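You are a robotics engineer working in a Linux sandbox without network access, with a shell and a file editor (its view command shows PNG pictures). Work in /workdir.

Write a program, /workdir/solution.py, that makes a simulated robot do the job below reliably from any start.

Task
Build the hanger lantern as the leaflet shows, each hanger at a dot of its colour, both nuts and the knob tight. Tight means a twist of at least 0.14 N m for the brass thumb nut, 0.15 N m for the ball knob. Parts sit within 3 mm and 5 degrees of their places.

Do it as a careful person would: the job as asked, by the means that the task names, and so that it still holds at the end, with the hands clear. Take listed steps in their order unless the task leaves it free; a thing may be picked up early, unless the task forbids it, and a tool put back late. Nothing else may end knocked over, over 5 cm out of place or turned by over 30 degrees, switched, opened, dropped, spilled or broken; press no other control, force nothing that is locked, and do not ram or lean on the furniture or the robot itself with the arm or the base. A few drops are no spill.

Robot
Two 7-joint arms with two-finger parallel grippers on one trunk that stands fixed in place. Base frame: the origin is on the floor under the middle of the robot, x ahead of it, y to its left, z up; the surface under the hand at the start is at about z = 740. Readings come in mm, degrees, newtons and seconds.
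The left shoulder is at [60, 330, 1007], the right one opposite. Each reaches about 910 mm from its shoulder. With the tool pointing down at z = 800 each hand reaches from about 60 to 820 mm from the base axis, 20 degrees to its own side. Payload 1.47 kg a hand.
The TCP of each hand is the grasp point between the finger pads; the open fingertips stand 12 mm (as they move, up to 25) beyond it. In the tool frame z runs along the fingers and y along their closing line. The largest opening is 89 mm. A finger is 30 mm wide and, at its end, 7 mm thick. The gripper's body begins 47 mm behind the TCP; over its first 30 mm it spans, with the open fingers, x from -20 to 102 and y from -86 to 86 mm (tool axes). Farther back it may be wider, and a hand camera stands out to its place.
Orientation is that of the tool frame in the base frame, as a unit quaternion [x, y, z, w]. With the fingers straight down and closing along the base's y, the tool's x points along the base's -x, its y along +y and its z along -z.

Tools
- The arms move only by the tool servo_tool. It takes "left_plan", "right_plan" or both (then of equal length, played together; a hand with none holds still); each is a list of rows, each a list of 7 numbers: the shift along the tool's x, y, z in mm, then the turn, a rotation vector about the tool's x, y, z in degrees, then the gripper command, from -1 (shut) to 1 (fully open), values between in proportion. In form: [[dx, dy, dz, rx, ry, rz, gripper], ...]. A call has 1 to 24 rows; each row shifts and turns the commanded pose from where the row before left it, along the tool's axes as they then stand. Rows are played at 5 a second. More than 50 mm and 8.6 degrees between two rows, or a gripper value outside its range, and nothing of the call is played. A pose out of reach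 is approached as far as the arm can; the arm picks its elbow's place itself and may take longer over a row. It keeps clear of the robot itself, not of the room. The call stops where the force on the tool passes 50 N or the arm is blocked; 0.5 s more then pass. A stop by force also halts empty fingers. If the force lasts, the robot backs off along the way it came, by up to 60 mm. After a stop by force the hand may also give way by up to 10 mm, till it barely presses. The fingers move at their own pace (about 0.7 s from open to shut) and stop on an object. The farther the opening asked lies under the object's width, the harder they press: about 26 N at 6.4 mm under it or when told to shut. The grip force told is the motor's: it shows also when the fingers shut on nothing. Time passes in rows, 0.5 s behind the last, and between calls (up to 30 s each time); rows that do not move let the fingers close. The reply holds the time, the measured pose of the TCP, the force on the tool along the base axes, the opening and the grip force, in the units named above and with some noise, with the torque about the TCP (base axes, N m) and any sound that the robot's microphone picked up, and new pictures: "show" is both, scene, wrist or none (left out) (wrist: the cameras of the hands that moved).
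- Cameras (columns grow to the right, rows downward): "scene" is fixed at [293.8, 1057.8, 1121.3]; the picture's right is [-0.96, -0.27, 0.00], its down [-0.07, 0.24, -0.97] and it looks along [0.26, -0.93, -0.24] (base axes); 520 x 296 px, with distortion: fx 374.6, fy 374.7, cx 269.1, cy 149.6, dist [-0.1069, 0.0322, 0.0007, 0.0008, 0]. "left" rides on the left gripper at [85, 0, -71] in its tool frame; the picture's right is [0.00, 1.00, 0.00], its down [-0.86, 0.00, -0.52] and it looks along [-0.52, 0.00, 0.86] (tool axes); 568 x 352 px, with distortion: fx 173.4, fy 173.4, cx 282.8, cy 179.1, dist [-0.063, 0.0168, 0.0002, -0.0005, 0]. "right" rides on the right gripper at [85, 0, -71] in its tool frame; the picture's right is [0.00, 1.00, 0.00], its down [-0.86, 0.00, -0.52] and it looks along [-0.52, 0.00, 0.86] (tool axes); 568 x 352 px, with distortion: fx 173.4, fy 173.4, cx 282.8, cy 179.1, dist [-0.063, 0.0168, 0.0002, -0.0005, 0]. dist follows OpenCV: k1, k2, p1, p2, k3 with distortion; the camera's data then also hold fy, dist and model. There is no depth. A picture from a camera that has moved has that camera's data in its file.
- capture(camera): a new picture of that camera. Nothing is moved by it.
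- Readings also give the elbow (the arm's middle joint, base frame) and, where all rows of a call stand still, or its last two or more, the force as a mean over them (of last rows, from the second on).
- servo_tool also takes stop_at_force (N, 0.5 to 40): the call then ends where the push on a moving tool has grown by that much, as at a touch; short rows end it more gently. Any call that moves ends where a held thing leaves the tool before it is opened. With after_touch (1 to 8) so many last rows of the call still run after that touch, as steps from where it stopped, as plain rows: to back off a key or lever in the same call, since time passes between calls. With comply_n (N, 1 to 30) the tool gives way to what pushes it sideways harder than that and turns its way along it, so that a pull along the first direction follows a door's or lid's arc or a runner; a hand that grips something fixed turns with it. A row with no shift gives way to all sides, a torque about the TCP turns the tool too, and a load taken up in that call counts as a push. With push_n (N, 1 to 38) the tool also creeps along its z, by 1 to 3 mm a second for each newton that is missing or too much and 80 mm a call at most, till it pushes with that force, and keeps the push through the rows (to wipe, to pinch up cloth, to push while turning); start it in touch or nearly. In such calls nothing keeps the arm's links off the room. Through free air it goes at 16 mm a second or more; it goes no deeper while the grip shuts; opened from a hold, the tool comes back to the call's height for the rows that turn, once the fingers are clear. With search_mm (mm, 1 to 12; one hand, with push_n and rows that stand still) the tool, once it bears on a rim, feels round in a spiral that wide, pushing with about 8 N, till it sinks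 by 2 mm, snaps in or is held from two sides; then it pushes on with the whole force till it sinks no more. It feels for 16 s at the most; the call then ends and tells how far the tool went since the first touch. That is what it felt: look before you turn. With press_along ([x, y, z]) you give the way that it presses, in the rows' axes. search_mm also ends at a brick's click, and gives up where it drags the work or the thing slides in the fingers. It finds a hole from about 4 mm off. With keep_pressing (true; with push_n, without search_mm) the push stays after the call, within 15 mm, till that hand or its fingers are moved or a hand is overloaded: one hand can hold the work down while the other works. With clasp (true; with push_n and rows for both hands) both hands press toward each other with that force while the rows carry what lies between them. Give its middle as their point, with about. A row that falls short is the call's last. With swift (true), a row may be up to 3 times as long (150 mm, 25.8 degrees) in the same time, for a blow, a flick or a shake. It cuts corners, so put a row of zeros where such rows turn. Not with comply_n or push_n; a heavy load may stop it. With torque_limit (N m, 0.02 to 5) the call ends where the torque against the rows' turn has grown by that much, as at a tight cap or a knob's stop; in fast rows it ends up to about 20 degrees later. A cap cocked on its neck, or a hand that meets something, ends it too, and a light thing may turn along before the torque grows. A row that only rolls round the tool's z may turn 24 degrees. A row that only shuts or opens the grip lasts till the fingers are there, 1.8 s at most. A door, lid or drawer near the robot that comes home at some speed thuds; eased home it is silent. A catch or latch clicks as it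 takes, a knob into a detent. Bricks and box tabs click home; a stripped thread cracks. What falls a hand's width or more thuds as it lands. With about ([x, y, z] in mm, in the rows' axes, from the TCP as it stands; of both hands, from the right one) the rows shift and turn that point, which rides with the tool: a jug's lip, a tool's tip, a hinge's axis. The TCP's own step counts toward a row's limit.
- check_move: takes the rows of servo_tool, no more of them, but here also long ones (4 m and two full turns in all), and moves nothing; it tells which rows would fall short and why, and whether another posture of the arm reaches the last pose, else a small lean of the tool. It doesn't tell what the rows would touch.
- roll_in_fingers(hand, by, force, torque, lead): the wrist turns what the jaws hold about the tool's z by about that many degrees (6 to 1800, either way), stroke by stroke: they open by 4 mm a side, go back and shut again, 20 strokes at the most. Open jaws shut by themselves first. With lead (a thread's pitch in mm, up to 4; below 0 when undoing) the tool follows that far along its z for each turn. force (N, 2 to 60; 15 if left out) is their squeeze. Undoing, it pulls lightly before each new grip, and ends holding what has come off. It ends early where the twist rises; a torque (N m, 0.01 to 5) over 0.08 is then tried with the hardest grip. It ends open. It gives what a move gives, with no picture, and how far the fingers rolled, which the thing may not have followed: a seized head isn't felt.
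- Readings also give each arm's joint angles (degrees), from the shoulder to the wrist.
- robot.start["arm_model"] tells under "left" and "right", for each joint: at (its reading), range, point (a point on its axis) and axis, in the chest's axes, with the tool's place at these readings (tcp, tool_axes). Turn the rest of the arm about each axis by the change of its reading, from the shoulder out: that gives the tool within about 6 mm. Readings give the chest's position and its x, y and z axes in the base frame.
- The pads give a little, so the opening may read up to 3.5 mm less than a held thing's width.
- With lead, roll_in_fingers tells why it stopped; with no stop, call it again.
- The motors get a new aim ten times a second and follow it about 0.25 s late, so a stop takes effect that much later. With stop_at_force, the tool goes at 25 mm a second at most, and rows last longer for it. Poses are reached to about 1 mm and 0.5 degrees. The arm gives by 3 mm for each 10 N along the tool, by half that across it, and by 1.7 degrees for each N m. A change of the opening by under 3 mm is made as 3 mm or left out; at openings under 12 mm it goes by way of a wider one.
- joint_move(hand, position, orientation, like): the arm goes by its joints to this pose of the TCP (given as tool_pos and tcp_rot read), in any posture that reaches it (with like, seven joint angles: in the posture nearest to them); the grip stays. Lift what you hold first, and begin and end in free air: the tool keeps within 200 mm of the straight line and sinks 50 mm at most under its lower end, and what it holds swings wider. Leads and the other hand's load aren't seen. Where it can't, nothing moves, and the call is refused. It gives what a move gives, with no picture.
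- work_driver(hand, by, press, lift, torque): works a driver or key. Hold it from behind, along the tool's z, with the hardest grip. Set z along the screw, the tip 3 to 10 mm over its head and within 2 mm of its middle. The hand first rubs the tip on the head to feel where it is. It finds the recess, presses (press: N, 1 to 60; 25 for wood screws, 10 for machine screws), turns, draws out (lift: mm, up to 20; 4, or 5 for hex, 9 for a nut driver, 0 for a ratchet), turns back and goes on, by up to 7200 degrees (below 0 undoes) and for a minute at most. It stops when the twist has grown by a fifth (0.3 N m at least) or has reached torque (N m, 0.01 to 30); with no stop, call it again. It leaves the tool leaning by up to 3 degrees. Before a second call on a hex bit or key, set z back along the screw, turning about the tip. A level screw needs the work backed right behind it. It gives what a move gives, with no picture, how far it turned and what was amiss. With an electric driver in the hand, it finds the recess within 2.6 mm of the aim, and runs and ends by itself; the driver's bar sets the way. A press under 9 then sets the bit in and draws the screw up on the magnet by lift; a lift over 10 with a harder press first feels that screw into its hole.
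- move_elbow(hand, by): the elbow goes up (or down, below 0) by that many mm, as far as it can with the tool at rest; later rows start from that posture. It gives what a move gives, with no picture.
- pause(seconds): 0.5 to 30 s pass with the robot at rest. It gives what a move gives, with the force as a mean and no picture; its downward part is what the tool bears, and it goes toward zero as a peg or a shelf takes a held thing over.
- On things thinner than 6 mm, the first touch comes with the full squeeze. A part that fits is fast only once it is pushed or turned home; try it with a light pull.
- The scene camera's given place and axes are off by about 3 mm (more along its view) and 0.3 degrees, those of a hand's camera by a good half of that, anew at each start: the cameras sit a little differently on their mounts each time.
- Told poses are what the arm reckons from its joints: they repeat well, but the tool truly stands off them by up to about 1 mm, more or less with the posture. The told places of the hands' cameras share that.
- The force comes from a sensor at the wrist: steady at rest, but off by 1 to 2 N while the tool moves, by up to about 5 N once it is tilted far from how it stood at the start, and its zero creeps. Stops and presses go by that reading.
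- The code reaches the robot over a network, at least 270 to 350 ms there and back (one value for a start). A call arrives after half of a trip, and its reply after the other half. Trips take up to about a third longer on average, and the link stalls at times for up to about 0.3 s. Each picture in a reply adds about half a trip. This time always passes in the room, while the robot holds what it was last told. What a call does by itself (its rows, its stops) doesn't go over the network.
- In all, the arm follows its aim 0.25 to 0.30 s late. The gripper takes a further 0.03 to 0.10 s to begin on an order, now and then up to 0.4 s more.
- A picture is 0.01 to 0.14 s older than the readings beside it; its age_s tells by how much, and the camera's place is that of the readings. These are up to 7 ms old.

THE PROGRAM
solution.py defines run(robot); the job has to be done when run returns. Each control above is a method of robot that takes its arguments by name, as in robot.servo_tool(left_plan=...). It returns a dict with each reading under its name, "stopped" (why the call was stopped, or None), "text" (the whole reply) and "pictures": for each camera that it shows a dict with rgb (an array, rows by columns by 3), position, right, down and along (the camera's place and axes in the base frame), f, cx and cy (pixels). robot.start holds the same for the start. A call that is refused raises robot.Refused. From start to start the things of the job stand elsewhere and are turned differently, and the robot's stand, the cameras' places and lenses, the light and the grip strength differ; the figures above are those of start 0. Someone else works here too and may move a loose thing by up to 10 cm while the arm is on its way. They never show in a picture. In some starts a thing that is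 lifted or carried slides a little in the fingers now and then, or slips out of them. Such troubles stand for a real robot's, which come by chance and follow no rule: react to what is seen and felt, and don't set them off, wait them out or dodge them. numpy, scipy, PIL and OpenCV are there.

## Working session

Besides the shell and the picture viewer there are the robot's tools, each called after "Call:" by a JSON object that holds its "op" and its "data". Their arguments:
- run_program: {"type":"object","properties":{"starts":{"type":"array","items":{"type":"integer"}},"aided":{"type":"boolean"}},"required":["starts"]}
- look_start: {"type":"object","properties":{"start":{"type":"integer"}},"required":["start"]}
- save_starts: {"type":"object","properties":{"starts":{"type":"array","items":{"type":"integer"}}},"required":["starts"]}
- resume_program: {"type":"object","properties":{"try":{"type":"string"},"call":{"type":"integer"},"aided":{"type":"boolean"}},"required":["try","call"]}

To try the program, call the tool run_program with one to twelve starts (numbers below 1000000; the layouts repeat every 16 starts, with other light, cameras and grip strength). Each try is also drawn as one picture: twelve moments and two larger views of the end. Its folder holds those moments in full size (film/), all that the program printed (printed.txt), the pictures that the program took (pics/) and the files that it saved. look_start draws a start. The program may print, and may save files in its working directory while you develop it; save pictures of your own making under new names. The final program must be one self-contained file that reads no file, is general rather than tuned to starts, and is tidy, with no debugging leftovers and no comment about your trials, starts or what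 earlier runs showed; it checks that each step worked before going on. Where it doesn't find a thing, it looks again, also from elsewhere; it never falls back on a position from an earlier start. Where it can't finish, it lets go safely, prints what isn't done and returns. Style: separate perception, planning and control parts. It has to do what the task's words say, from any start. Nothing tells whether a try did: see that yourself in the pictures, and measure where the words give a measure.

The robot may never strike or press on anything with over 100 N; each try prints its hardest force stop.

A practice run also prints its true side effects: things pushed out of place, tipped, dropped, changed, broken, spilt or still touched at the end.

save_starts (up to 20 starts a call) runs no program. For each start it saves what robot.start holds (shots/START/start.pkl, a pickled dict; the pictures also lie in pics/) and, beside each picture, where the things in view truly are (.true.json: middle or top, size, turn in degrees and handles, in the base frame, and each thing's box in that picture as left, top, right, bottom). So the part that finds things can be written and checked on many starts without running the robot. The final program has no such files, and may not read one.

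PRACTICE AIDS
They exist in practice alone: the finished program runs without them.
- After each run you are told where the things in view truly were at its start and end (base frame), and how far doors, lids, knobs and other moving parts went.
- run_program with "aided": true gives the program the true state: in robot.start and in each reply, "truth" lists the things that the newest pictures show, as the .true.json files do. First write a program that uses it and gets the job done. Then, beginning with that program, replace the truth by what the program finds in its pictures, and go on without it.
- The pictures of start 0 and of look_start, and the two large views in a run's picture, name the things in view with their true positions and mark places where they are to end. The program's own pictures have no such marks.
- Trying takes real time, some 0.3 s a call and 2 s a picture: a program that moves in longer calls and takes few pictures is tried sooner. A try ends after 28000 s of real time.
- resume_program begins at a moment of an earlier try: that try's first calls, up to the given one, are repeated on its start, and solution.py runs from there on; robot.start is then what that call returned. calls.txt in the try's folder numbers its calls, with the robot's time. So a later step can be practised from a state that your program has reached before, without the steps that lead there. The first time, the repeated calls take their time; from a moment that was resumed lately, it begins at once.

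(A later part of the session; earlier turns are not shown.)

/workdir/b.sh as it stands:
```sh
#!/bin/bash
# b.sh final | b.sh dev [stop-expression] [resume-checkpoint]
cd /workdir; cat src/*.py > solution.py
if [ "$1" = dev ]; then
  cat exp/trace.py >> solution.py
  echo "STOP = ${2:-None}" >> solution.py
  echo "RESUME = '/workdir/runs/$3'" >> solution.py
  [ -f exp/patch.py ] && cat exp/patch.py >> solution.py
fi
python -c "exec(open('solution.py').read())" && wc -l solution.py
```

```bash
cd /workdir && sed -n 261,530p src/70_job.py; cat exp/trace.py exp/drops.py
```

```text
            if hand.piece:
                self.put_back(hand, picking, trail)
            raise

    def take(self, hand, piece, plan):
        kind, (frame, grip) = piece.kind, plan.aim
        hand.travel(plan)
        seen = self.scout.measure([hand.look()], piece)
        piece.sure = False
        if not seen:
            raise Trouble(f"the {kind.name} is no longer where it was")
        frame, piece.pose = seen @ piece.pose.inv @ frame, seen
        hover, grasp = backed(frame @ grip, kind.clear), frame @ grip
        hand.go(hover)
        hand.creep(grasp, slack=0.0 if piece.standing else 4.0)
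        hand.fingers(0.0)
        if abs(hand.gap - kind.width) > 2.5:
            hand.fingers(kind.width + OPEN_BY)
            hand.go(hover, pace=10)
            raise Trouble(f"the fingers did not close on the {kind.name} as they should")
        self.bench.pieces.remove(piece)
        self.bench.in_hand, hand.piece = [piece], piece
        hand.hold = hand.known_hold = grip.inv + (hand.pose.inv @ grasp.p) * [1, 0, 1]
        if hand.go(grasp + LIFT * Z, pace=10, stop_at_force=self.CAUGHT):
            hand.go(grasp, pace=10)
            self.let_go(hand)
            raise Trouble(f"the {kind.name} is caught on something")
        self.scout.sight_hold(hand)

    def bring(self, hand, seat, trail):
        """Carries the held part to its seat, lowers it in and leaves it there. Notes its way in on the trail."""
        bench, piece, kind = self.bench, hand.piece, hand.piece.kind
        _, plan = first_plan((hand, hand.planner.placing(piece, hand.aim @ hand.hold, hand.hold, seat, hand.posture, margin))
                             for margin in (Planner.WORK_GAP, -3.0))
        seat, twist, lead_in = plan.aim
        hand.travel(plan)
        hand.go(*plan.way[1:len(lead_in) + 1])
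        trail += plan.way[:len(lead_in) + 1]
        self.approach(hand, seat, trail)
        self.lower(hand, seat)
        if twist:
            hand.go(hand.aim - 0.7 * Z)
            hand.screw(twist, (hand.aim @ hand.hold).p)
        piece.seat, piece.pose = seat, bench.place_of(kind, seat) + kind.rest * Z
        self.let_go(hand)

    def approach(self, hand, seat, trail):
        """Goes from the first stop before the seat to the last, and measures at each."""
        kind = hand.piece.kind
        self.scout.sight(hand)
        for stop in kind.stops[1:]:
            hand.creep(stop_before(self.bench.place_of(kind, seat), hand.hold, stop))
            trail.append(hand.aim)
            (self.scout.sight_hold if kind.covers else self.scout.sight)(hand)

    def lower(self, hand, seat):
        """Lowers the held part into its seat. Where it lands beside its guide, it is lifted and tried a little aside.

        A threaded part is first set on the thread's tip on purpose: that is the level under which it has to sink.
        """
        kind = hand.piece.kind
        gauge = [(0, 4.8)] if kind.torque else []
        for hop in (*gauge, *self.HOPS[bool(gauge):]):
            place = self.bench.place_of(kind, seat)
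            over, under = (stop_before(place, hand.hold, (*hop, up)) for up in (kind.entry + 4, kind.rest - 6))
            hand.go(over, pace=3)
            height = self.sink(hand, place, under)
            if kind.torque and not height > kind.rest - 3 and hop not in gauge:
                raise Trouble(f"the {kind.name} does not meet the thread")
            if hop not in gauge and height < (kind.entry - 1.3 if kind.torque else self.SEATED):
                return
            if abs(height - kind.entry) < 5:
                hand.hold = hand.known_hold = hand.hold + (kind.entry - height) * hand.pose.R[2]
            hand.go(over, pace=5)
            if kind.covers:
                hand.go(*[stop_before(place, hand.hold, stop) for stop in kind.stops[::-1]], pace=12)
                self.approach(hand, seat, [])
            else:
                self.scout.sight(hand)
        raise Trouble(f"the {kind.name} does not go into its seat")

    def sink(self, hand, place, under):
        """Goes down as far as the held part will, shaking it where it catches.

        Gives its height over its place, which is not a number if it has met nothing.
        """
        kind = hand.piece.kind
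        for shake in (0.8, 1.3, 1.8, None):
            if not hand.feel(under):
                return np.nan
            height = ((hand.pose @ hand.hold).p - place.p)[2]
            on_rim = shake == 0.8 and kind not in HANGER_KINDS
            if not shake or kind.torque or not self.SEATED <= height < kind.entry + (1.5 if on_rim else -2.5):
                return height
            pressed = hand.aim - 0.8 * Z
            hand.go(*[(pressed + shake * heading(60 * i)).turned(rot(Z, shake * np.sin(2.1 * i)), place.p)
                      for i in range(12)], pressed)

    def stand_up(self, hand):
        piece = hand.piece
        _, plan = first_plan((hand, hand.planner.standing(piece, hand.hold, hand.posture, margin))
                             for margin in (Planner.WORK_GAP, -3.0))
        self.set_down(hand, plan, plan.aim)
        piece.pose, piece.fallen = plan.aim, False
        self.let_go(hand)

    def set_down(self, hand, plan, place):
        """Carries the held part to the plan's first pose and lowers it to its place under that."""
        hand.travel(plan)
        for hop in self.HOPS[1:]:
            self.scout.sight_hold(hand)
            hand.creep(stop_before(place, hand.hold, (*hop, LIFT - 8)))
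            if not self.sink(hand, place, stop_before(place, hand.hold, (*hop, -14))) > 10:
                return
            hand.go(stop_before(place, hand.hold, (*hop, LIFT - 8)), pace=5)
        raise Trouble(f"the {hand.piece.kind.name} does not come down in its place")

    def put_back(self, hand, picking, trail):
        """Goes back along the trail and sets the held part down where it was taken, or else on what is under it."""
        piece = hand.piece
        try:
            hand.go(*trail[::-1], pace=8)
            self.set_down(hand, replace(picking, way=picking.way[-1:], q=hand.planner.end_of(picking)), picking.aim[0])
        except Trouble:
            if not hand.piece:
                raise
            with suppress(OutOfReach):
                hand.go(hand.aim - 400 * Z, pace=4, stop_at_force=3)
            piece.pose = hand.pose @ hand.hold
        piece.stray = True
        self.let_go(hand)

    def let_go(self, hand):
        piece, hand.piece = hand.piece, None
        self.withdraw(hand, piece)

    def withdraw(self, hand, piece):
        """Opens the fingers a little and takes them away from the piece that they held."""
        kind = piece.kind
        self.bench.pieces.append(piece)
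        self.bench.in_hand = []
        aside = hand.aim + kind.shy * hand.aim.R[:, 1]
        hand.play([(aside, kind.width + kind.release)] * 3)
        hand.leave(backed(aside, kind.clear))

    def confirm(self, hand, piece, height=0.0):
        """Checks by picture that a part that was just left is at this height over its seat."""
        kind, bench = piece.kind, self.bench
        for looks in (lambda: [self.scout.sight(hand)],
                      lambda: self.scout.look_round(hand, piece.heart, 200, but=[BASE, *bench.pieces])):
            views = looks()
            piece.pose = bench.place_of(kind, piece.seat) + height * Z
            seen = self.scout.measure(views, piece, FAINT)
            if seen and np.linalg.norm(seen.p - piece.pose.p) < 3.2 and (piece.pose.inv @ seen).tilt < 4:
                return
        if piece.tight:
            piece.tight = False
        elif seen and kind not in HANGER_KINDS:
            piece.seat, piece.pose, piece.sure = None, seen, True
        else:
            bench.lose(piece)
        raise Trouble(f"the {kind.name} is not in its place")

    def tighten(self, piece):
        """Screws a nut or the knob home with one hand, while the other keeps the base from turning along."""
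        hand, plan, helper, pressing = self.team_for(piece)
        helper.travel(pressing)
        try:
            helper.creep(pressing.way[1])
            self.screw_home(hand, piece, plan, helper)
        finally:
            hand.park()
            helper.leave(helper.aim + 7 * Z, pressing.way[0])
            helper.park()

    def team_for(self, piece):
        """A hand with a plan for the strokes, and the other with one to hold the base down out of its way."""
        for hand in self.hands:
            hand.park()
        for tilt, angle, (hand, helper) in product((0, 4, 8, 12, 18), (240, 168, 120, 96, 72), (self.hands, self.hands[::-1])):
            if hand.planner.screwing(piece, tilt, angle, hand.posture):
                for _, pressing in feasible([(helper, helper.planner.pressing(helper.posture))]):
                    helper.planner.stay(pressing)
                    for _, plan in feasible([(hand, hand.planner.screwing(piece, tilt, angle, hand.posture))]):
                        return hand, plan, helper, pressing
                    helper.park()
        raise Trouble(f"the arms cannot get at the {piece.kind.name} to tighten it")

    def screw_home(self, hand, piece, plan, helper):
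        """Runs it down, then has the base held and goes on till the wrist has twice felt the torque asked for.

        A stop by torque springs back a little, so two strokes follow in which the pads slip.
        """
        kind, (grip, angle), stalls = piece.kind, plan.aim, []
        hand.travel(plan)
        self.scout.sight(hand)
        hand.creep(grip + piece.pose.p)
        stroke, short = partial(hand.stroke, hand.aim, piece.pose.p, plan.opening), min(angle, 120)
        try:
            for _ in range(int(self.FREE_TURNS * 360 / angle)):
                if stroke(angle, torque_limit=self.SNUG):
                    break
            helper.bear_down(self.HOLD_DOWN)
            while sum(stalls[-3:]) < 2:
                stalls.append(stroke(short, torque_limit=kind.torque + self.SPARE_TORQUE))
                if len(stalls) * short > self.MOST_TURNS * 360 or hand.gap < kind.width - 3:
                    raise Trouble(f"the {kind.name} does not get tight")
            stroke(short)
            stroke(short)
        finally:
            hand.fingers(plan.opening)
            hand.leave(backed(hand.aim, kind.clear - 10))
        piece.tight = True
        self.confirm(hand, piece)

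    def present_dot(self, kind):
        """Turns a free dot of the hanger's colour to the station, and gives its seat.

        The yellow ones are brought round one way and the teal ones the other, which ends about where it began.
        """
        bench, sense = self.bench, 1 if kind is YELLOWS else -1
        yaws = {seat: bench.site.yaw + self.STATION - seat.yaw for seat in bench.free_seats(kind)}
        seat = min(yaws, key=lambda seat: (sense * (yaws[seat] - bench.lantern.yaw) + 30) % 360)
        self.turn_lantern(yaws[seat], 5.0)
        return seat

    def turn_lantern(self, yaw, tolerance):
        """Turns the lantern in its jig, with open fingers that push on the two nuts."""
        bench = self.bench
        for _ in range(4):
            angle = np.clip(wrap(yaw - bench.lantern.yaw), -100, 100)
            if abs(angle) < tolerance:
                return
            hand, plan = first_plan((hand, hand.planner.turning(angle, tilt, hand.posture))
                                    for tilt in (0, 1.5, 3, 4.5) for hand in self.hands[::-1])
            hand.alone().travel(plan)
            planned = bench.lantern
            self.scout.sight(hand)
            above, down, *turning, raised, clear = (pose + bench.lantern.p - planned.p for pose in plan.way)
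            hand.go(above)
            hand.creep(down)
            hand.go(*turning)
            bench.set_lantern(upright(bench.lantern.p, bench.lantern.yaw + angle), bench.play)
            hand.leave(raised)
            self.scout.sight(hand, turns=(0, -4, 4, -8, 8))
            hand.leave(clear)
        raise Trouble("the lantern does not turn as it should")

    def give_up(self):
        for hand in self.hands:
            with suppress(Trouble):
                if hand.piece:
                    self.let_go(hand)
                hand.park()

    def undone(self):
        lacking = [f"{kind.count - len(self.bench.fitted(kind))} x {kind.name} not fitted" for kind in LEAFLET_ORDER
                   if len(self.bench.fitted(kind)) < kind.count]
        return lacking + [f"{piece.kind.name} not tight" for piece in self.bench.fitted(NUTS, KNOBS) if not piece.tight]


def run(robot):
    job = Job(robot)
    try:
        job.build()
        print("The lantern is built.")
    except Trouble as trouble:
        job.give_up()
        print(f"Stopped, as {trouble}. Not done: {', '.join(job.undone()) or 'the last check'}.")


# ---------------------------------------------------------------- dev wrapper
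import sys, pickle, time, traceback, os
np.set_printoptions(precision=1, suppress=True, linewidth=220)
G = globals()
def names():
    d = {id(v): k for k, v in G.items() if isinstance(v, (type, Kind, Look, Shape, Solid)) and not k.startswith('_')}
    d.update({id(s): ('SOCKETS', i) for i, s in enumerate(SOCKETS)})
    return d
class Proxy:
    def __init__(s, robot): s.r, s.n, s.t, s.start, s.Refused, s.truth, s.last = robot, 0, 0, robot.start, robot.Refused, [], None
    def __getattr__(s, k):
        def f(**kw):
            try: r = getattr(s.r, k)(**kw)
            except s.Refused as e:
                print('  REFUSED', k, str(e)[:300]); raise
            s.n += 1; s.t = r.get('t', s.t); s.truth = r.get('truth', s.truth)
            if k != 'capture':
                s.last = r
                ex = [l for l in r['text'].split('\n') if not l.startswith(('t:', 'left_', 'right_', 'chest', 'left joints', 'right joints')) and "row's line" not in l and not l.startswith('truth')]
                if ex: print('  TEXT', s.n, *[e[:220] for e in ex])
            return r
        return f
class Pk(pickle.Pickler):
    def persistent_id(s, o): return 'ROBOT' if isinstance(o, Proxy) else s.nm.get(id(o))
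class Un(pickle.Unpickler):
    def persistent_load(s, k): return RB if k == 'ROBOT' else G[k[0]][k[1]] if isinstance(k, tuple) else G[k]
def save(job, name):
    with open(name, 'wb') as f:
        p = Pk(f); p.nm = names(); p.dump((RB.n, job))
def ps(p): return f'{p.p} y{p.yaw:.1f} t{p.tilt:.1f}' if p else None
def at(): return f'#{RB.n} {RB.t:.0f}s'
def tell(*nm, near=None):
    for t in RB.truth:
        if any(n in t['name'] for n in nm) and (near is None or np.linalg.norm(np.array(t['centre'][:2]) - near[:2]) < 60):
            print('       truth', t['name'], t['centre'], t['yaw'], t['tilt'], t['foot_top_z'])
def hook(owner, name, after=None, before=None):
    f = G[name] if owner is None else getattr(owner, name)
    def g(*a, **k):
        b = before(*a, **k) if before else None
        t = time.process_time(); r = f(*a, **k)
        if after: after(r, b, time.process_time() - t, *a, **k)
        return r
    if owner is None: G[name] = g
    else: setattr(owner, name, g)
def hs(h): return f'{h.side[0]} p{h.pose.p} e{h.pose.p - h.aim.p} F{h.force} Tz{h.torque[2]:.2f} gap{h.gap}'
hook(Hand, '_swing', lambda r, b, t, h, q, *a: print('  ', at(), 'jm', hs(h), 'q', h.q.round().astype(int).tolist()))
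hook(Hand, 'play', lambda r, b, t, h, st, **k: print('  ', at(), f'{"TOUCH" if r else "play"}{len(st)}', hs(h)))
hook(Hand, 'look', lambda r, b, t, h: print('  ', at(), 'look', h.side, 'off', r.tool.p - b.p), lambda h: h.aim)
def d_hold(r, b, t, view, kind, hold, others):
    r, slid = r
    if slid: print('     SLID')
    print('     hold', r.p, 'd', (r.p - hold.p).round(1), 'rot', rotvec(r.R @ hold.R.T), f'sup {support([view], kind.shape, view.tool @ r, others):.2f} world', ps(view.tool @ r))
    tell(kind.name, near=(view.tool @ r).p)
hook(None, 'track_hold', d_hold)
def d_lant(r, b, t, views, bench, held=(), turns=(0,)):
    print('     lantern', ps(r[0]), 'top', r[0] @ (240 * Z), 'play', r[1].p[:2], f'{r[1].yaw:.1f} sup {support(views, BASE, r[0], bench.things([BASE]) + list(held)):.2f}',
          *[f'{support(views, p.kind.shape, r[0] @ r[1] @ p.seat, bench.things([p]) + list(held)):.2f}' for p in bench.fitted(DISCS, LIDS)])
    if len(turns) > 1: tell('base')
hook(None, 'track_lantern', d_lant)
hook(None, 'dot_paints', lambda r, *a: print('  DOTS', r[:2]))
hook(None, 'calibrate', lambda r, b, t, *a: print('  CAL', r[0].seat.p, rotvec(r[0].seat.R).round(2).tolist(), ps(r[1])))
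hook(None, 'search', lambda r, b, t, views, look, middle, span, count=1, others=(), floor=None: print('  SEARCH', look.paint, len(look.lies), len(views), middle, span, f'{t:.1f}s', *[f'\n      {s:.2f} {ps(p)}' for s, p in r]))
hook(None, 'search_fallen_hanger', lambda r, b, t, views, *a: print('  FALLEN', len(views), f'{t:.1f}s', *[f'{s:.2f} {ps(p)} mid {p @ [37.5, 0, 125]}' for s, p in r]))
hook(Scout, 'inspect', before=lambda s, p, *a: print(' -', at(), 'inspect', p.kind.name, ps(p.pose), p.stray), after=lambda r, b, t, s, p, *a: p.stray and tell(p.kind.name))
def d_meas(r, b, t, s, views, piece, *a):
    if not views: return print("     measure: no views")
    print('     measure', piece.kind.name, ps(r), 'd', r and r.p - piece.pose.p, f'like {likeness(views, piece.kind.look, r or piece.pose, s.bench.things([piece])):.2f}'); tell(piece.kind.name, near=piece.pose.p)
hook(Scout, 'measure', d_meas)
def desc(t): return f'az{azimuth_of(np.cross(Z, t.R[:, 1])):.0f} l{np.degrees(np.arctan2(t.R[2, 0], -t.R[2, 2])):.0f}'
hook(None, 'first_plan', lambda r, b, t, o: print('  PLAN', r[0].side, desc(r[1].way[1]), f'c{r[1].cost:.0f}', r[1].q.round().astype(int).tolist(), f'{t:.1f}s'))
hook(Job, 'sink', lambda r, b, t, *a: print(f'     HEIGHT {r:.1f}'))
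hook(Hand, 'stroke', lambda r, b, t, h, st, *a, **k: print(f'     stroke {r} {wrap(st.yaw - h.pose.yaw):.0f} Tz{h.torque[2]:.2f} grip', RB.last[h.side + '_finger_force']))
hook(Job, 'team_for', lambda r, b, t, *a: print('  TEAM', r[0].side, desc(r[1].way[1]), r[1].aim[1], f'c{r[1].cost:.0f} hold', desc(r[3].way[1]), f'c{r[3].cost:.0f} {t:.1f}s'))
for nm in ('add', 'tighten', 'turn_lantern', 'take', 'bring', 'lower', 'confirm', 'put_back', 'stand_up'):
    hook(Job, nm, before=lambda j, *a, nm=nm: print('==' if nm in ('add', 'tighten') else ' -', at(), nm, *[x.name if isinstance(x, Kind) else x.kind.name if isinstance(x, Piece) else round(x) for x in a if isinstance(x, (Kind, Piece, float))]))
real_run, real_advance, real_survey, real_init = run, Job.advance, Job.survey, Job.__init__
def advance(job):
    save(job, f'ck_{RB.n}.pkl')
    if STOP and STOP(job): raise KeyboardInterrupt
    return real_advance(job)
Job.advance = advance
def run(robot):
    global RB
    RB = Proxy(robot); out = sys.stdout; sys.stdout = open('log.txt', 'w', buffering=1); t0 = time.time()
    if RESUME.endswith('pkl'):
        print('START KEYS', list(robot.start)[:4], robot.start.get('t'))
        n, old = Un(open(RESUME, 'rb')).load(); RB.n = n
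        def init(job, robot):
            job.surveyed = True; job.__dict__.update(old.__dict__)
            if 'unseen' in job.bench.__dict__: del job.bench.unseen; job.bench.base_seen=True; job.bench.in_hand=[]
            if 'racks' in job.bench.__dict__:
                job.bench.slots=[r.pose@RACK.pose.inv for r in job.bench.racks];job.scout.hands=job.hands;job.left.partner,job.right.partner=job.right,job.left
                for p in job.bench.loose(*HANGER_KINDS): p.sure=True
            for h in job.hands:
                if f'{h.side}_tool_pos' in robot.start: h._read(robot.start)
                if not isinstance(h.planner.home, Plan): h.planner = Planner(h.planner.arm, job.bench)
        Job.__init__ = init
    try: real_run(RB)
    except KeyboardInterrupt: print('dev stop')
    except Exception: print(traceback.format_exc())
    print('END', at(), f'real {time.time() - t0:.0f}')
    sys.stdout = out
    print(*[l[:200] for l in open('log.txt').read().split('\n') if l[:1] not in ' =' or l.startswith('  File')][-8:], sep='\n')

# ---- experiment: drop parts on purpose, to practise the recovery
class S: last=None; n=0; script=[(YELLOWS,1),(YELLOWS,4),(TEALS,3),(TEALS,6),(NUTS,150),(NUTS,230),(KNOBS,100),(NUTS,80),(KNOBS,200),(CANDLES,30),(SLEEVES,60)]
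Job.TRIES=200
Job.present_dot=lambda job,kind: min(SOCKETS,key=lambda s:abs(wrap(s.yaw+job.bench.lantern.yaw-job.bench.site.yaw-job.STATION)))
def drop(job,hand,seat,trail):
    kind,spec=S.script.pop(0);S.last=kind;S.n=0;piece=hand.piece
    print('DROP',kind.name,spec)
    if kind in HANGER_KINDS:
        _,plan=first_plan((hand,hand.planner.placing(piece,hand.aim@hand.hold,hand.hold,seat,hand.posture,m)) for m in (1.2,-3))
        hand.travel(plan);hand.go(*plan.way[1:spec+1]) ;goal=plan.way[spec+1] if spec<6 else hand.aim
    else:
        hand.go(hand.aim+spec*Z);goal=(hand.aim+25*unit(flat(job.bench.site@[-60,120,0]-hand.aim.p))).turned(rot(hand.aim.R[:,1],8),hand.aim.p)
    st=hand.aim;hand.play([(st.toward(goal,s*min(1,40/max(1,np.linalg.norm(goal.p-st.p)))*(0.25 if kind in HANGER_KINDS else 1)),kind.width+8) for s in (.3,.6,1)])
    hand.fingers(0.0)
    print('NOT DROPPED')
Job.bring=drop
def adv(job):
    save(job,f'ck_{RB.n}.pkl')
    if not job.surveyed: return job.survey()
    if S.last:
        S.n+=1;kind=S.last
        if S.n>5:
            print('GIVE UP',kind.name);S.script=[x for x in S.script if x[0] is not kind];S.last=None;return
        try: piece=job.scout.locate(kind)
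        except Trouble: S.n+=3;raise
        if piece.fallen: return job.add(kind)
        print('RECOVERED',kind.name,at(),ps(piece.pose));S.last=None
    if not S.script: raise KeyboardInterrupt
    S.m=getattr(S,'m',0)+1;n=len(S.script)
    try: job.add(S.script[0][0])
    finally:
        if len(S.script)<n: S.m=0
        elif S.m>2: print('SKIP',S.script.pop(0)[0].name);S.m=0
Job.advance=adv
```

```bash
cd /workdir && rm -f exp/patch.py && ./b.sh dev None && cat lg.sh sm.sh ed.py rp.py && nproc && free -g | head -2
```

```text
2205 solution.py
#!/bin/bash
# lg.sh run [from-call] [to-call] : compact log
awk -v a=${2:-0} -v b=${3:-99999} '{if (match($0,/#[0-9]+/)) n=substr($0,RSTART+1,RLENGTH-1)+0; if (n>=a && n<=b) print}' runs/$1/log.txt | sed 's/  */ /g; s/\[ /[/g' | cut -c1-210
#!/bin/bash
# sm.sh run : one-line events
grep -v "^   #\|lantern \[\|SEARCH\|^      0\|hold \[\|HEIGHT\|measure\| take \|inspect\|heard\|CAL\|DOTS\|^==\|stroke" runs/$1/log.txt | awk '/truth/ && /hanger/ && !/\] -?0.0 [01] /{print; next} /truth/ && !/hanger/ && !/ 0 \[/ {print; next} !/truth/{print}' | sed 's/  */ /g;s/Trying again, as/T:/' | cut -c1-130 | uniq
def edit(p,*pairs):
    p='/workdir/'+p;s=open(p).read()
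    for a,b in pairs:
        if isinstance(a,tuple):
            assert s.count(a[0])==1,(p,a,s.count(a[0]))
            i=s.index(a[0]);j=s.index(a[1],i) if a[1] else len(s);s=s[:i]+b+s[j:]
        else:
            assert s.count(a)==1,(p,a,s.count(a));s=s.replace(a,b)
    open(p,'w').write(s)
"replay helpers: ck(run,n) -> job; looks(run) -> {call: pic}"
from dev import *
import pickle,re
G=globals()
class Un(pickle.Unpickler):
    def find_class(s,m,n): return G[n] if n in G and m not in('numpy','builtins') and not m.startswith('numpy') else super().find_class(m,n)
    def persistent_load(s,k): return None if k=='ROBOT' else G[k[0]][k[1]] if isinstance(k,tuple) else G[k]
def ck(run,n):
    j=Un(open(f'/workdir/runs/{run}/ck_{n}.pkl','rb')).load()[1]
    if 'unseen' in j.bench.__dict__: del j.bench.unseen; j.bench.base_seen=True; j.bench.in_hand=[]
    if 'racks' in j.bench.__dict__:
        j.bench.slots=[r.pose@RACK.pose.inv for r in j.bench.racks];j.scout.hands=j.hands;j.left.partner,j.right.partner=j.right,j.left
        for p in j.bench.loose(*HANGER_KINDS): p.sure=True
    return j
def looks(run):
    c=[int(m) for m in re.findall(r'#(\d+) \d+s look ',open(f'/workdir/runs/{run}/log.txt').read())]
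    f=sorted(glob.glob(f'/workdir/runs/{run}/pics/*.png'),key=lambda x:int(x.split('/')[-1].split('_')[0]))
    f=[x for x in f if not x.split('/')[-1].startswith('000')]
    return dict(zip(c,f[len(f)-len(c):]))
def ps(p): return f'{p.p} y{p.yaw:.1f} t{p.tilt:.1f}' if p else None
2
               total        used        free      shared  buff/cache   available
Mem:               3           0           3           0           0           3
```

Call:
{"op": "run_program", "data": {"starts": [34,38,39,45], "aided": true}}

```text
start 34: the program ran to its end; ended at 1688 s after 608 calls; force stops 0; side effects: none; picture: runs/029_start34/film.png
truly, at the start (base frame, mm): battery candle middle [439.0, 295.0, 799.0], turned -178.0 degrees; frosted sleeve middle [707.0, 233.0, 816.0], turned 88.0 degrees; wooden bead middle [489.0, 195.0, 757.0], turned -24.0 degrees; wooden bead middle [437.0, 164.0, 757.0], turned -97.0 degrees; slotted disc middle [488.0, 476.0, 790.0], turned -153.0 degrees; yellow hanger middle [503.0, -170.0, 877.0], turned 0.0 degrees; teal hanger middle [503.0, -225.0, 877.0], turned 0.0 degrees; yellow hanger middle [503.0, -280.0, 877.0], turned 0.0 degrees; teal hanger middle [503.0, -335.0, 877.0], turned 0.0 degrees; yellow hanger middle [643.0, -170.0, 877.0], turned 0.0 degrees; teal hanger middle [643.0, -225.0, 877.0], turned 0.0 degrees; yellow hanger middle [643.0, -280.0, 877.0], turned 0.0 degrees; teal hanger middle [643.0, -335.0, 877.0], turned 0.0 degrees; tin lid middle [715.0, 396.0, 766.0], turned 178.0 degrees; brass thumb nut middle [583.0, 306.0, 755.0], turned 113.0 degrees; brass thumb nut middle [542.0, 185.0, 755.0], turned -79.0 degrees
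truly, at the end (base frame, mm): frosted sleeve middle [616.0, 55.0, 838.0], turned 72.0 degrees; wooden bead middle [618.0, 101.0, 963.0], turned -98.0 degrees; slotted disc middle [617.0, 55.0, 1004.0], turned 90.0 degrees; yellow hanger middle [503.0, -170.0, 877.0], turned 0.0 degrees; teal hanger middle [503.0, -225.0, 877.0], turned 0.0 degrees; yellow hanger middle [503.0, -280.0, 877.0], turned 0.0 degrees; teal hanger middle [503.0, -335.0, 877.0], turned 0.0 degrees; yellow hanger middle [643.0, -170.0, 877.0], turned 0.0 degrees; teal hanger middle [643.0, -225.0, 877.0], turned 0.0 degrees; yellow hanger middle [643.0, -280.0, 877.0], turned 0.0 degrees; teal hanger middle [643.0, -335.0, 877.0], turned 0.0 degrees; tin lid middle [715.0, 396.0, 766.0], turned 178.0 degrees; brass thumb nut middle [583.0, 306.0, 755.0], turned 113.0 degrees; brass thumb nut middle [599.0, -12.0, 986.0], turned 74.0 degrees; ball knob middle [640.0, 239.0, 764.0], turned -176.0 degrees; primer spray can middle [280.0, -660.0, 1311.0], turned 180.0 degrees
Trying again, as a nut is not to be seen.
Trying again, as a nut is not to be seen.
Trying again, as a nut is not to be seen.
Trying again, as a nut is not to be seen.
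Trying again, as a nut is not to be seen.
Trying again, as a nut is not to be seen.
Stopped, as the work does not get on. Not done: 2 x nut not fitted, 4 x yellow hanger not fitted, 4 x teal hanger not fitted, 1 x lid not fitted, 1 x knob not fitted.
END #608 1688s real 2251

start 38: the program ran to its end; ended at 329 s after 134 calls; force stops 0; side effects: none; picture: runs/029_start38/film.png
truly, at the start (base frame, mm): battery candle middle [515.0, 142.0, 799.0], turned -136.0 degrees; frosted sleeve middle [767.0, 160.0, 816.0], turned -90.0 degrees; wooden bead middle [852.0, 120.0, 750.0], turned -94.0 degrees; wooden bead middle [505.0, 58.0, 757.0], turned 160.0 degrees; slotted disc middle [546.0, 316.0, 790.0], turned -90.0 degrees; yellow hanger middle [553.0, -270.0, 877.0], turned 0.0 degrees; teal hanger middle [553.0, -325.0, 877.0], turned 0.0 degrees; yellow hanger middle [553.0, -380.0, 877.0], turned 0.0 degrees; teal hanger middle [553.0, -435.0, 877.0], turned 0.0 degrees; yellow hanger middle [693.0, -270.0, 877.0], turned 0.0 degrees; teal hanger middle [693.0, -325.0, 877.0], turned 0.0 degrees; yellow hanger middle [693.0, -380.0, 877.0], turned 0.0 degrees; teal hanger middle [693.0, -435.0, 877.0], turned 0.0 degrees; tin lid middle [742.0, 303.0, 766.0], turned -90.0 degrees; brass thumb nut middle [583.0, 193.0, 755.0], turned -160.0 degrees; brass thumb nut middle [609.0, 75.0, 755.0], turned 177.0 degrees
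truly, at the end (base frame, mm): frosted sleeve middle [668.0, -45.0, 838.0], turned -76.0 degrees; wooden bead middle [852.0, 120.0, 750.0], turned -94.0 degrees; wooden bead middle [668.0, -91.0, 963.0], turned 115.0 degrees; slotted disc middle [546.0, 316.0, 790.0], turned -90.0 degrees; yellow hanger middle [553.0, -270.0, 877.0], turned 0.0 degrees; teal hanger middle [553.0, -325.0, 877.0], turned 0.0 degrees; yellow hanger middle [553.0, -380.0, 877.0], turned 0.0 degrees; teal hanger middle [553.0, -435.0, 877.0], turned 0.0 degrees; yellow hanger middle [693.0, -270.0, 877.0], turned 0.0 degrees; teal hanger middle [693.0, -325.0, 877.0], turned 0.0 degrees; yellow hanger middle [693.0, -380.0, 877.0], turned 0.0 degrees; teal hanger middle [693.0, -435.0, 877.0], turned 0.0 degrees; tin lid middle [742.0, 303.0, 766.0], turned -90.0 degrees; brass thumb nut middle [583.0, 193.0, 755.0], turned -160.0 degrees; brass thumb nut middle [609.0, 75.0, 755.0], turned 177.0 degrees; ball knob middle [699.0, 155.0, 764.0], turned -90.0 degrees
Trying again, as no arm reaches there clear of other things.
Trying again, as no arm reaches there clear of other things.
Trying again, as no arm reaches there clear of other things.
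Trying again, as no arm reaches there clear of other things.
Trying again, as no arm reaches there clear of other things.
Trying again, as no arm reaches there clear of other things.
Stopped, as the work does not get on. Not done: 1 x bead not fitted, 1 x disc not fitted, 2 x nut not fitted, 4 x yellow hanger not fitted, 4 x teal hanger not fitted, 1 x lid not fitted, 1 x knob not
END #134 329s real 449

start 39: the program ran to its end; ended at 1519 s after 744 calls; force stops 0; side effects: none; picture: runs/029_start39/film.png
truly, at the start (base frame, mm): battery candle middle [401.0, 221.0, 799.0], turned 81.0 degrees; frosted sleeve middle [667.0, 310.0, 816.0], turned -90.0 degrees; wooden bead middle [444.0, 295.0, 757.0], turned -121.0 degrees; wooden bead middle [449.0, 157.0, 757.0], turned 114.0 degrees; slotted disc middle [467.0, 453.0, 790.0], turned -90.0 degrees; yellow hanger middle [453.0, -120.0, 877.0], turned 0.0 degrees; teal hanger middle [453.0, -175.0, 877.0], turned 0.0 degrees; yellow hanger middle [453.0, -230.0, 877.0], turned 0.0 degrees; teal hanger middle [453.0, -285.0, 877.0], turned 0.0 degrees; yellow hanger middle [593.0, -120.0, 877.0], turned 0.0 degrees; teal hanger middle [593.0, -175.0, 877.0], turned 0.0 degrees; yellow hanger middle [593.0, -230.0, 877.0], turned 0.0 degrees; teal hanger middle [593.0, -285.0, 877.0], turned 0.0 degrees; tin lid middle [642.0, 453.0, 766.0], turned -90.0 degrees; brass thumb nut middle [530.0, 352.0, 755.0], turned 6.0 degrees; brass thumb nut middle [552.0, 275.0, 755.0], turned -90.0 degrees
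truly, at the end (base frame, mm): frosted sleeve middle [568.0, 105.0, 839.0], turned -29.0 degrees; slotted disc middle [569.0, 105.0, 1004.0], turned -89.0 degrees; yellow hanger middle [526.0, 204.0, 878.0], turned 114.0 degrees; teal hanger middle [608.0, 205.0, 878.0], turned 69.0 degrees; yellow hanger middle [612.0, 7.0, 878.0], turned -66.0 degrees; teal hanger middle [530.0, 6.0, 878.0], turned -111.0 degrees; yellow hanger middle [471.0, 62.0, 878.0], turned -156.0 degrees; teal hanger middle [669.0, 67.0, 878.0], turned -21.0 degrees; yellow hanger middle [667.0, 149.0, 878.0], turned 24.0 degrees; teal hanger middle [469.0, 144.0, 878.0], turned 159.0 degrees; tin lid middle [569.0, 106.0, 1010.0], turned -134.0 degrees; ball knob middle [569.0, 105.0, 1042.0], turned 118.0 degrees; primer spray can middle [230.0, -610.0, 1311.0], turned -180.0 degrees; lantern base middle [569.0, 105.0, 870.0], turned -89.0 degrees
Trying again, as the left hand touched something on its way.
Trying again, as the yellow hanger is caught on something.
The lantern is built.
END #744 1519s real 3063

start 45: the program ran to its end; ended at 127 s after 101 calls; force stops 0; side effects: none; picture: runs/029_start45/film.png
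truly, at the start (base frame, mm): battery candle middle [526.0, 277.0, 799.0], turned -134.0 degrees; frosted sleeve middle [767.0, 310.0, 816.0], turned -90.0 degrees; wooden bead middle [606.0, 345.0, 757.0], turned -175.0 degrees; wooden bead middle [629.0, 272.0, 757.0], turned 4.0 degrees; slotted disc middle [535.0, 542.0, 789.0], turned 117.0 degrees; yellow hanger middle [553.0, -120.0, 877.0], turned 0.0 degrees; teal hanger middle [553.0, -175.0, 877.0], turned 0.0 degrees; yellow hanger middle [553.0, -230.0, 877.0], turned 0.0 degrees; teal hanger middle [553.0, -285.0, 877.0], turned 0.0 degrees; yellow hanger middle [693.0, -120.0, 877.0], turned 0.0 degrees; teal hanger middle [693.0, -175.0, 877.0], turned 0.0 degrees; yellow hanger middle [693.0, -230.0, 877.0], turned 0.0 degrees; teal hanger middle [693.0, -285.0, 877.0], turned 0.0 degrees; tin lid middle [742.0, 453.0, 766.0], turned -90.0 degrees; brass thumb nut middle [652.0, 330.0, 755.0], turned -90.0 degrees; brass thumb nut middle [587.0, 220.0, 755.0], turned -72.0 degrees
truly, at the end (base frame, mm): battery candle middle [526.0, 277.0, 799.0], turned -134.0 degrees; frosted sleeve middle [767.0, 310.0, 816.0], turned -90.0 degrees; wooden bead middle [606.0, 345.0, 757.0], turned -175.0 degrees; wooden bead middle [629.0, 272.0, 757.0], turned 4.0 degrees; slotted disc middle [535.0, 542.0, 789.0], turned 117.0 degrees; yellow hanger middle [553.0, -120.0, 877.0], turned 0.0 degrees; teal hanger middle [553.0, -175.0, 877.0], turned 0.0 degrees; yellow hanger middle [553.0, -230.0, 877.0], turned 0.0 degrees; teal hanger middle [553.0, -285.0, 877.0], turned 0.0 degrees; yellow hanger middle [693.0, -120.0, 877.0], turned 0.0 degrees; teal hanger middle [693.0, -175.0, 877.0], turned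 0.0 degrees; yellow hanger middle [693.0, -230.0, 877.0], turned 0.0 degrees; teal hanger middle [693.0, -285.0, 877.0], turned 0.0 degrees; tin lid middle [742.0, 453.0, 766.0], turned -90.0 degrees; brass thumb nut middle [652.0, 330.0, 755.0], turned -90.0 degrees; brass thumb nut middle [587.0, 220.0, 755.0], turned -72.0 degrees
Trying again, as the left arm cannot get there (it found no way there; nothing moved).
Trying again, as the left arm cannot get there (it found no way there; nothing moved).
Trying again, as the left arm cannot get there (it found no way there; nothing moved).
Trying again, as the left arm cannot get there (it found no way there; nothing moved).
Trying again, as the left arm cannot get there (it found no way there; nothing moved).
Trying again, as the left arm cannot get there (it found no way there; nothing moved).
Stopped, as the work does not get on. Not done: 1 x candle not fitted, 1 x sleeve not fitted, 2 x bead not fitted, 1 x disc not fitted, 2 x nut not fitted, 4 x yellow hanger not fitted, 4 x teal hange
END #77 127s real 131
```

```bash
cd /workdir; ./lg.sh 029_start45 | head -40; grep -c . runs/029_start45/calls.txt; grep -n "REFUSED" runs/029_start45/log.txt | head -3
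```

```text
 #1 3s jm l p[469.9 111.6 1074.8] e[-0.1 -0.8 -0.1] F[0.1 -0.1 -0.2] Tz0.04 gap88.9 q [36, 6, 0, 92, -15, 94, 127]
 #2 3s look left off [-0.3 -0.1 0.1]
 SEARCH wood 36 1 [580. 40. 749.] (220, 220) 0.5s 
 0.55 [666.4 106.9 750.5] y-0.0 t0.0
 #3 5s play1 l p[469.9 112.3 1075. ] e[-0.1 -0.1 0.1] F[0.3 -0.1 0.1] Tz0.04 gap24.7
 #4 7s jm l p[608. 119.2 1044.7] e[0.5 -0.2 -0.6] F[0.8 0. 0.2] Tz0.01 gap24.7 q [28, 9, -5, 98, -6, 58, 128]
 #5 7s look left off [0.2 -0.2 -0.3]
 REFUSED joint_move it found no way there; nothing moved
 #6 10s jm l p[575.2 80.1 1007.9] e[-0.3 0.7 0.2] F[0. -0.6 -0.2] Tz0.09 gap24.7 q [35, 11, 0, 101, -29, 61, 109]
 REFUSED joint_move it found no way there; nothing moved
 #7 11s jm l p[563.5 56.2 1000.6] e[0.2 -0.2 0.1] F[0.3 -0.7 0.1] Tz0.14 gap24.7 q [39, 13, 2, 103, -41, 63, 99]
 REFUSED joint_move it found no way there; nothing moved
Trying again, as the left arm cannot get there (it found no way there; nothing moved).
 #8 13s jm l p[536.7 182.8 1076.7] e[-0.2 -0.1 0.4] F[-0.3 -0.3 -0.2] Tz0.03 gap24.7 q [30, 4, -4, 96, -19, 82, 99]
 #9 13s look left off [0.3 -0.1 0.6]
 SEARCH wood 36 1 [666.4 106.9 750.5] (220, 220) 0.4s 
 0.58 [667.4 106.8 750.8] y-0.0 t0.0
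 #10 16s jm l p[608.6 119.3 1045.3] e[0.1 0. -0.3] F[-0.1 -0.2 0.2] Tz0.03 gap24.7 q [28, 10, -6, 97, -5, 59, 128]
 #11 16s look left off [0.2 0. 0.1]
 REFUSED joint_move it found no way there; nothing moved
 #12 19s jm l p[576.7 79.5 1008.7] e[0.2 0.4 0.3] F[0.1 0. -0.1] Tz0.06 gap24.7 q [36, 12, -1, 101, -29, 61, 109]
 REFUSED joint_move it found no way there; nothing moved
 #13 20s jm l p[564.2 55.5 1000.4] e[-0.2 -0.1 -0.6] F[0. 0.1 0.1] Tz0.06 gap24.7 q [40, 13, 1, 103, -41, 63, 99]
 REFUSED joint_move it found no way there; nothing moved
Trying again, as the left arm cannot get there (it found no way there; nothing moved).
 #14 22s jm l p[538. 183. 1077.] e[0.2 0.3 0.4] F[0.3 -0.4 0. ] Tz0.06 gap24.7 q [30, 4, -4, 95, -19, 83, 99]
 #15 22s look left off [0. 0.1 0.1]
 SEARCH wood 36 1 [667.4 106.8 750.8] (220, 220) 0.4s 
 0.58 [666.9 107. 750.8] y0.0 t0.0
 #16 25s jm l p[608.3 119.1 1045.3] e[0.3 -0.4 -0.3] F[0.1 -0.4 0.4] Tz0.02 gap24.7 q [28, 9, -6, 98, -5, 58, 127]
 #17 25s look left off [-0.4 -0.3 -0.4]
 REFUSED joint_move it found no way there; nothing moved
 #18 28s jm l p[575.5 79.8 1008.7] e[-0.3 0.4 0.5] F[0. 0. 0.5] Tz0.04 gap24.7 q [36, 11, -1, 101, -29, 61, 109]
 REFUSED joint_move it found no way there; nothing moved
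 #19 29s jm l p[563.9 55.8 1000.2] e[0.3 -0.3 -0.7] F[0.2 -0.3 -0.4] Tz0.10 gap24.7 q [40, 13, 1, 103, -41, 63, 99]
 REFUSED joint_move it found no way there; nothing moved
Trying again, as the left arm cannot get there (it found no way there; nothing moved).
 #20 31s jm l p[537.3 182.6 1076.3] e[0. -0.3 -0.4] F[-0.2 -0.3 -0.5] Tz0.04 gap24.7 q [30, 4, -5, 95, -19, 82, 98]
 #21 31s look left off [0. -0.4 0.1]
 SEARCH wood 36 1 [666.9 107. 750.8] (220, 220) 0.5s 
77
8:  REFUSED joint_move it found no way there; nothing moved
10:  REFUSED joint_move it found no way there; nothing moved
12:  REFUSED joint_move it found no way there; nothing moved
```

```bash
cd /workdir && ./sm.sh 029_start34 | awk '!/^ - #.*(bring|lower|confirm)/' | head -60
```

```text
 PLAN left az75 l55 c21 [43, 12, 0, 132, -48, 76, 148] 3.0s
 PLAN left az-0 l55 c13 [38, 10, 0, 134, -111, 33, 139] 0.3s
 PLAN left az15 l78 c24 [31, 44, 0, 126, 48, -71, -7] 3.3s
 PLAN left az-0 l78 c17 [57, 19, 0, 135, 65, -64, -24] 0.5s
 PLAN left az-15 l0 c9 [18, 9, 0, 132, 0, 39, 3] 0.9s
 PLAN left az-30 l0 c4 [30, 39, 0, 51, 0, 90, 0] 0.4s
 truth wooden bead [616.0, 10.0, 1003.0] -40.0 1 [995.0, 1012.0]
 PLAN left az-30 l0 c9 [24, 3, 0, 140, 0, 37, -6] 1.0s
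 PLAN left az-30 l0 c3 [22, 26, 0, 71, 0, 83, -8] 0.4s
 PLAN left az26 l-0 c5 [-19, 6, 0, 130, 0, 45, 7] 0.4s
 PLAN left az-90 l0 c4 [17, 22, 0, 76, 0, 82, -73] 0.2s
 PLAN left az-15 l-0 c11 [17, 18, 0, 120, 0, 42, 2] 2.2s
 PLAN left az-30 l-0 c6 [30, 40, 0, 49, 0, 92, 0] 1.0s
 truth brass thumb nut [599.0, -12.0, 986.0] 74.0 180 [980.0, 992.0]
T: the nut is not in its place.
 truth brass thumb nut [599.0, -12.0, 986.0] 74.0 180 [980.0, 992.0]
T: a nut is not to be seen.
 truth brass thumb nut [599.0, -12.0, 986.0] 74.0 180 [980.0, 992.0]
T: a nut is not to be seen.
 truth brass thumb nut [599.0, -12.0, 986.0] 74.0 180 [980.0, 992.0]
T: a nut is not to be seen.
 truth brass thumb nut [599.0, -12.0, 986.0] 74.0 180 [980.0, 992.0]
T: a nut is not to be seen.
 truth brass thumb nut [599.0, -12.0, 986.0] 74.0 180 [980.0, 992.0]
T: a nut is not to be seen.
 truth brass thumb nut [599.0, -12.0, 986.0] 74.0 180 [980.0, 992.0]
T: a nut is not to be seen.
 truth brass thumb nut [599.0, -12.0, 986.0] 74.0 180 [980.0, 992.0]
T: a nut is not to be seen.
Stopped, as the work does not get on. Not done: 2 x nut not fitted, 4 x yellow hanger not fitted, 4 x teal hanger not fitted, 1 x 
END #608 1688s real 2251
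```

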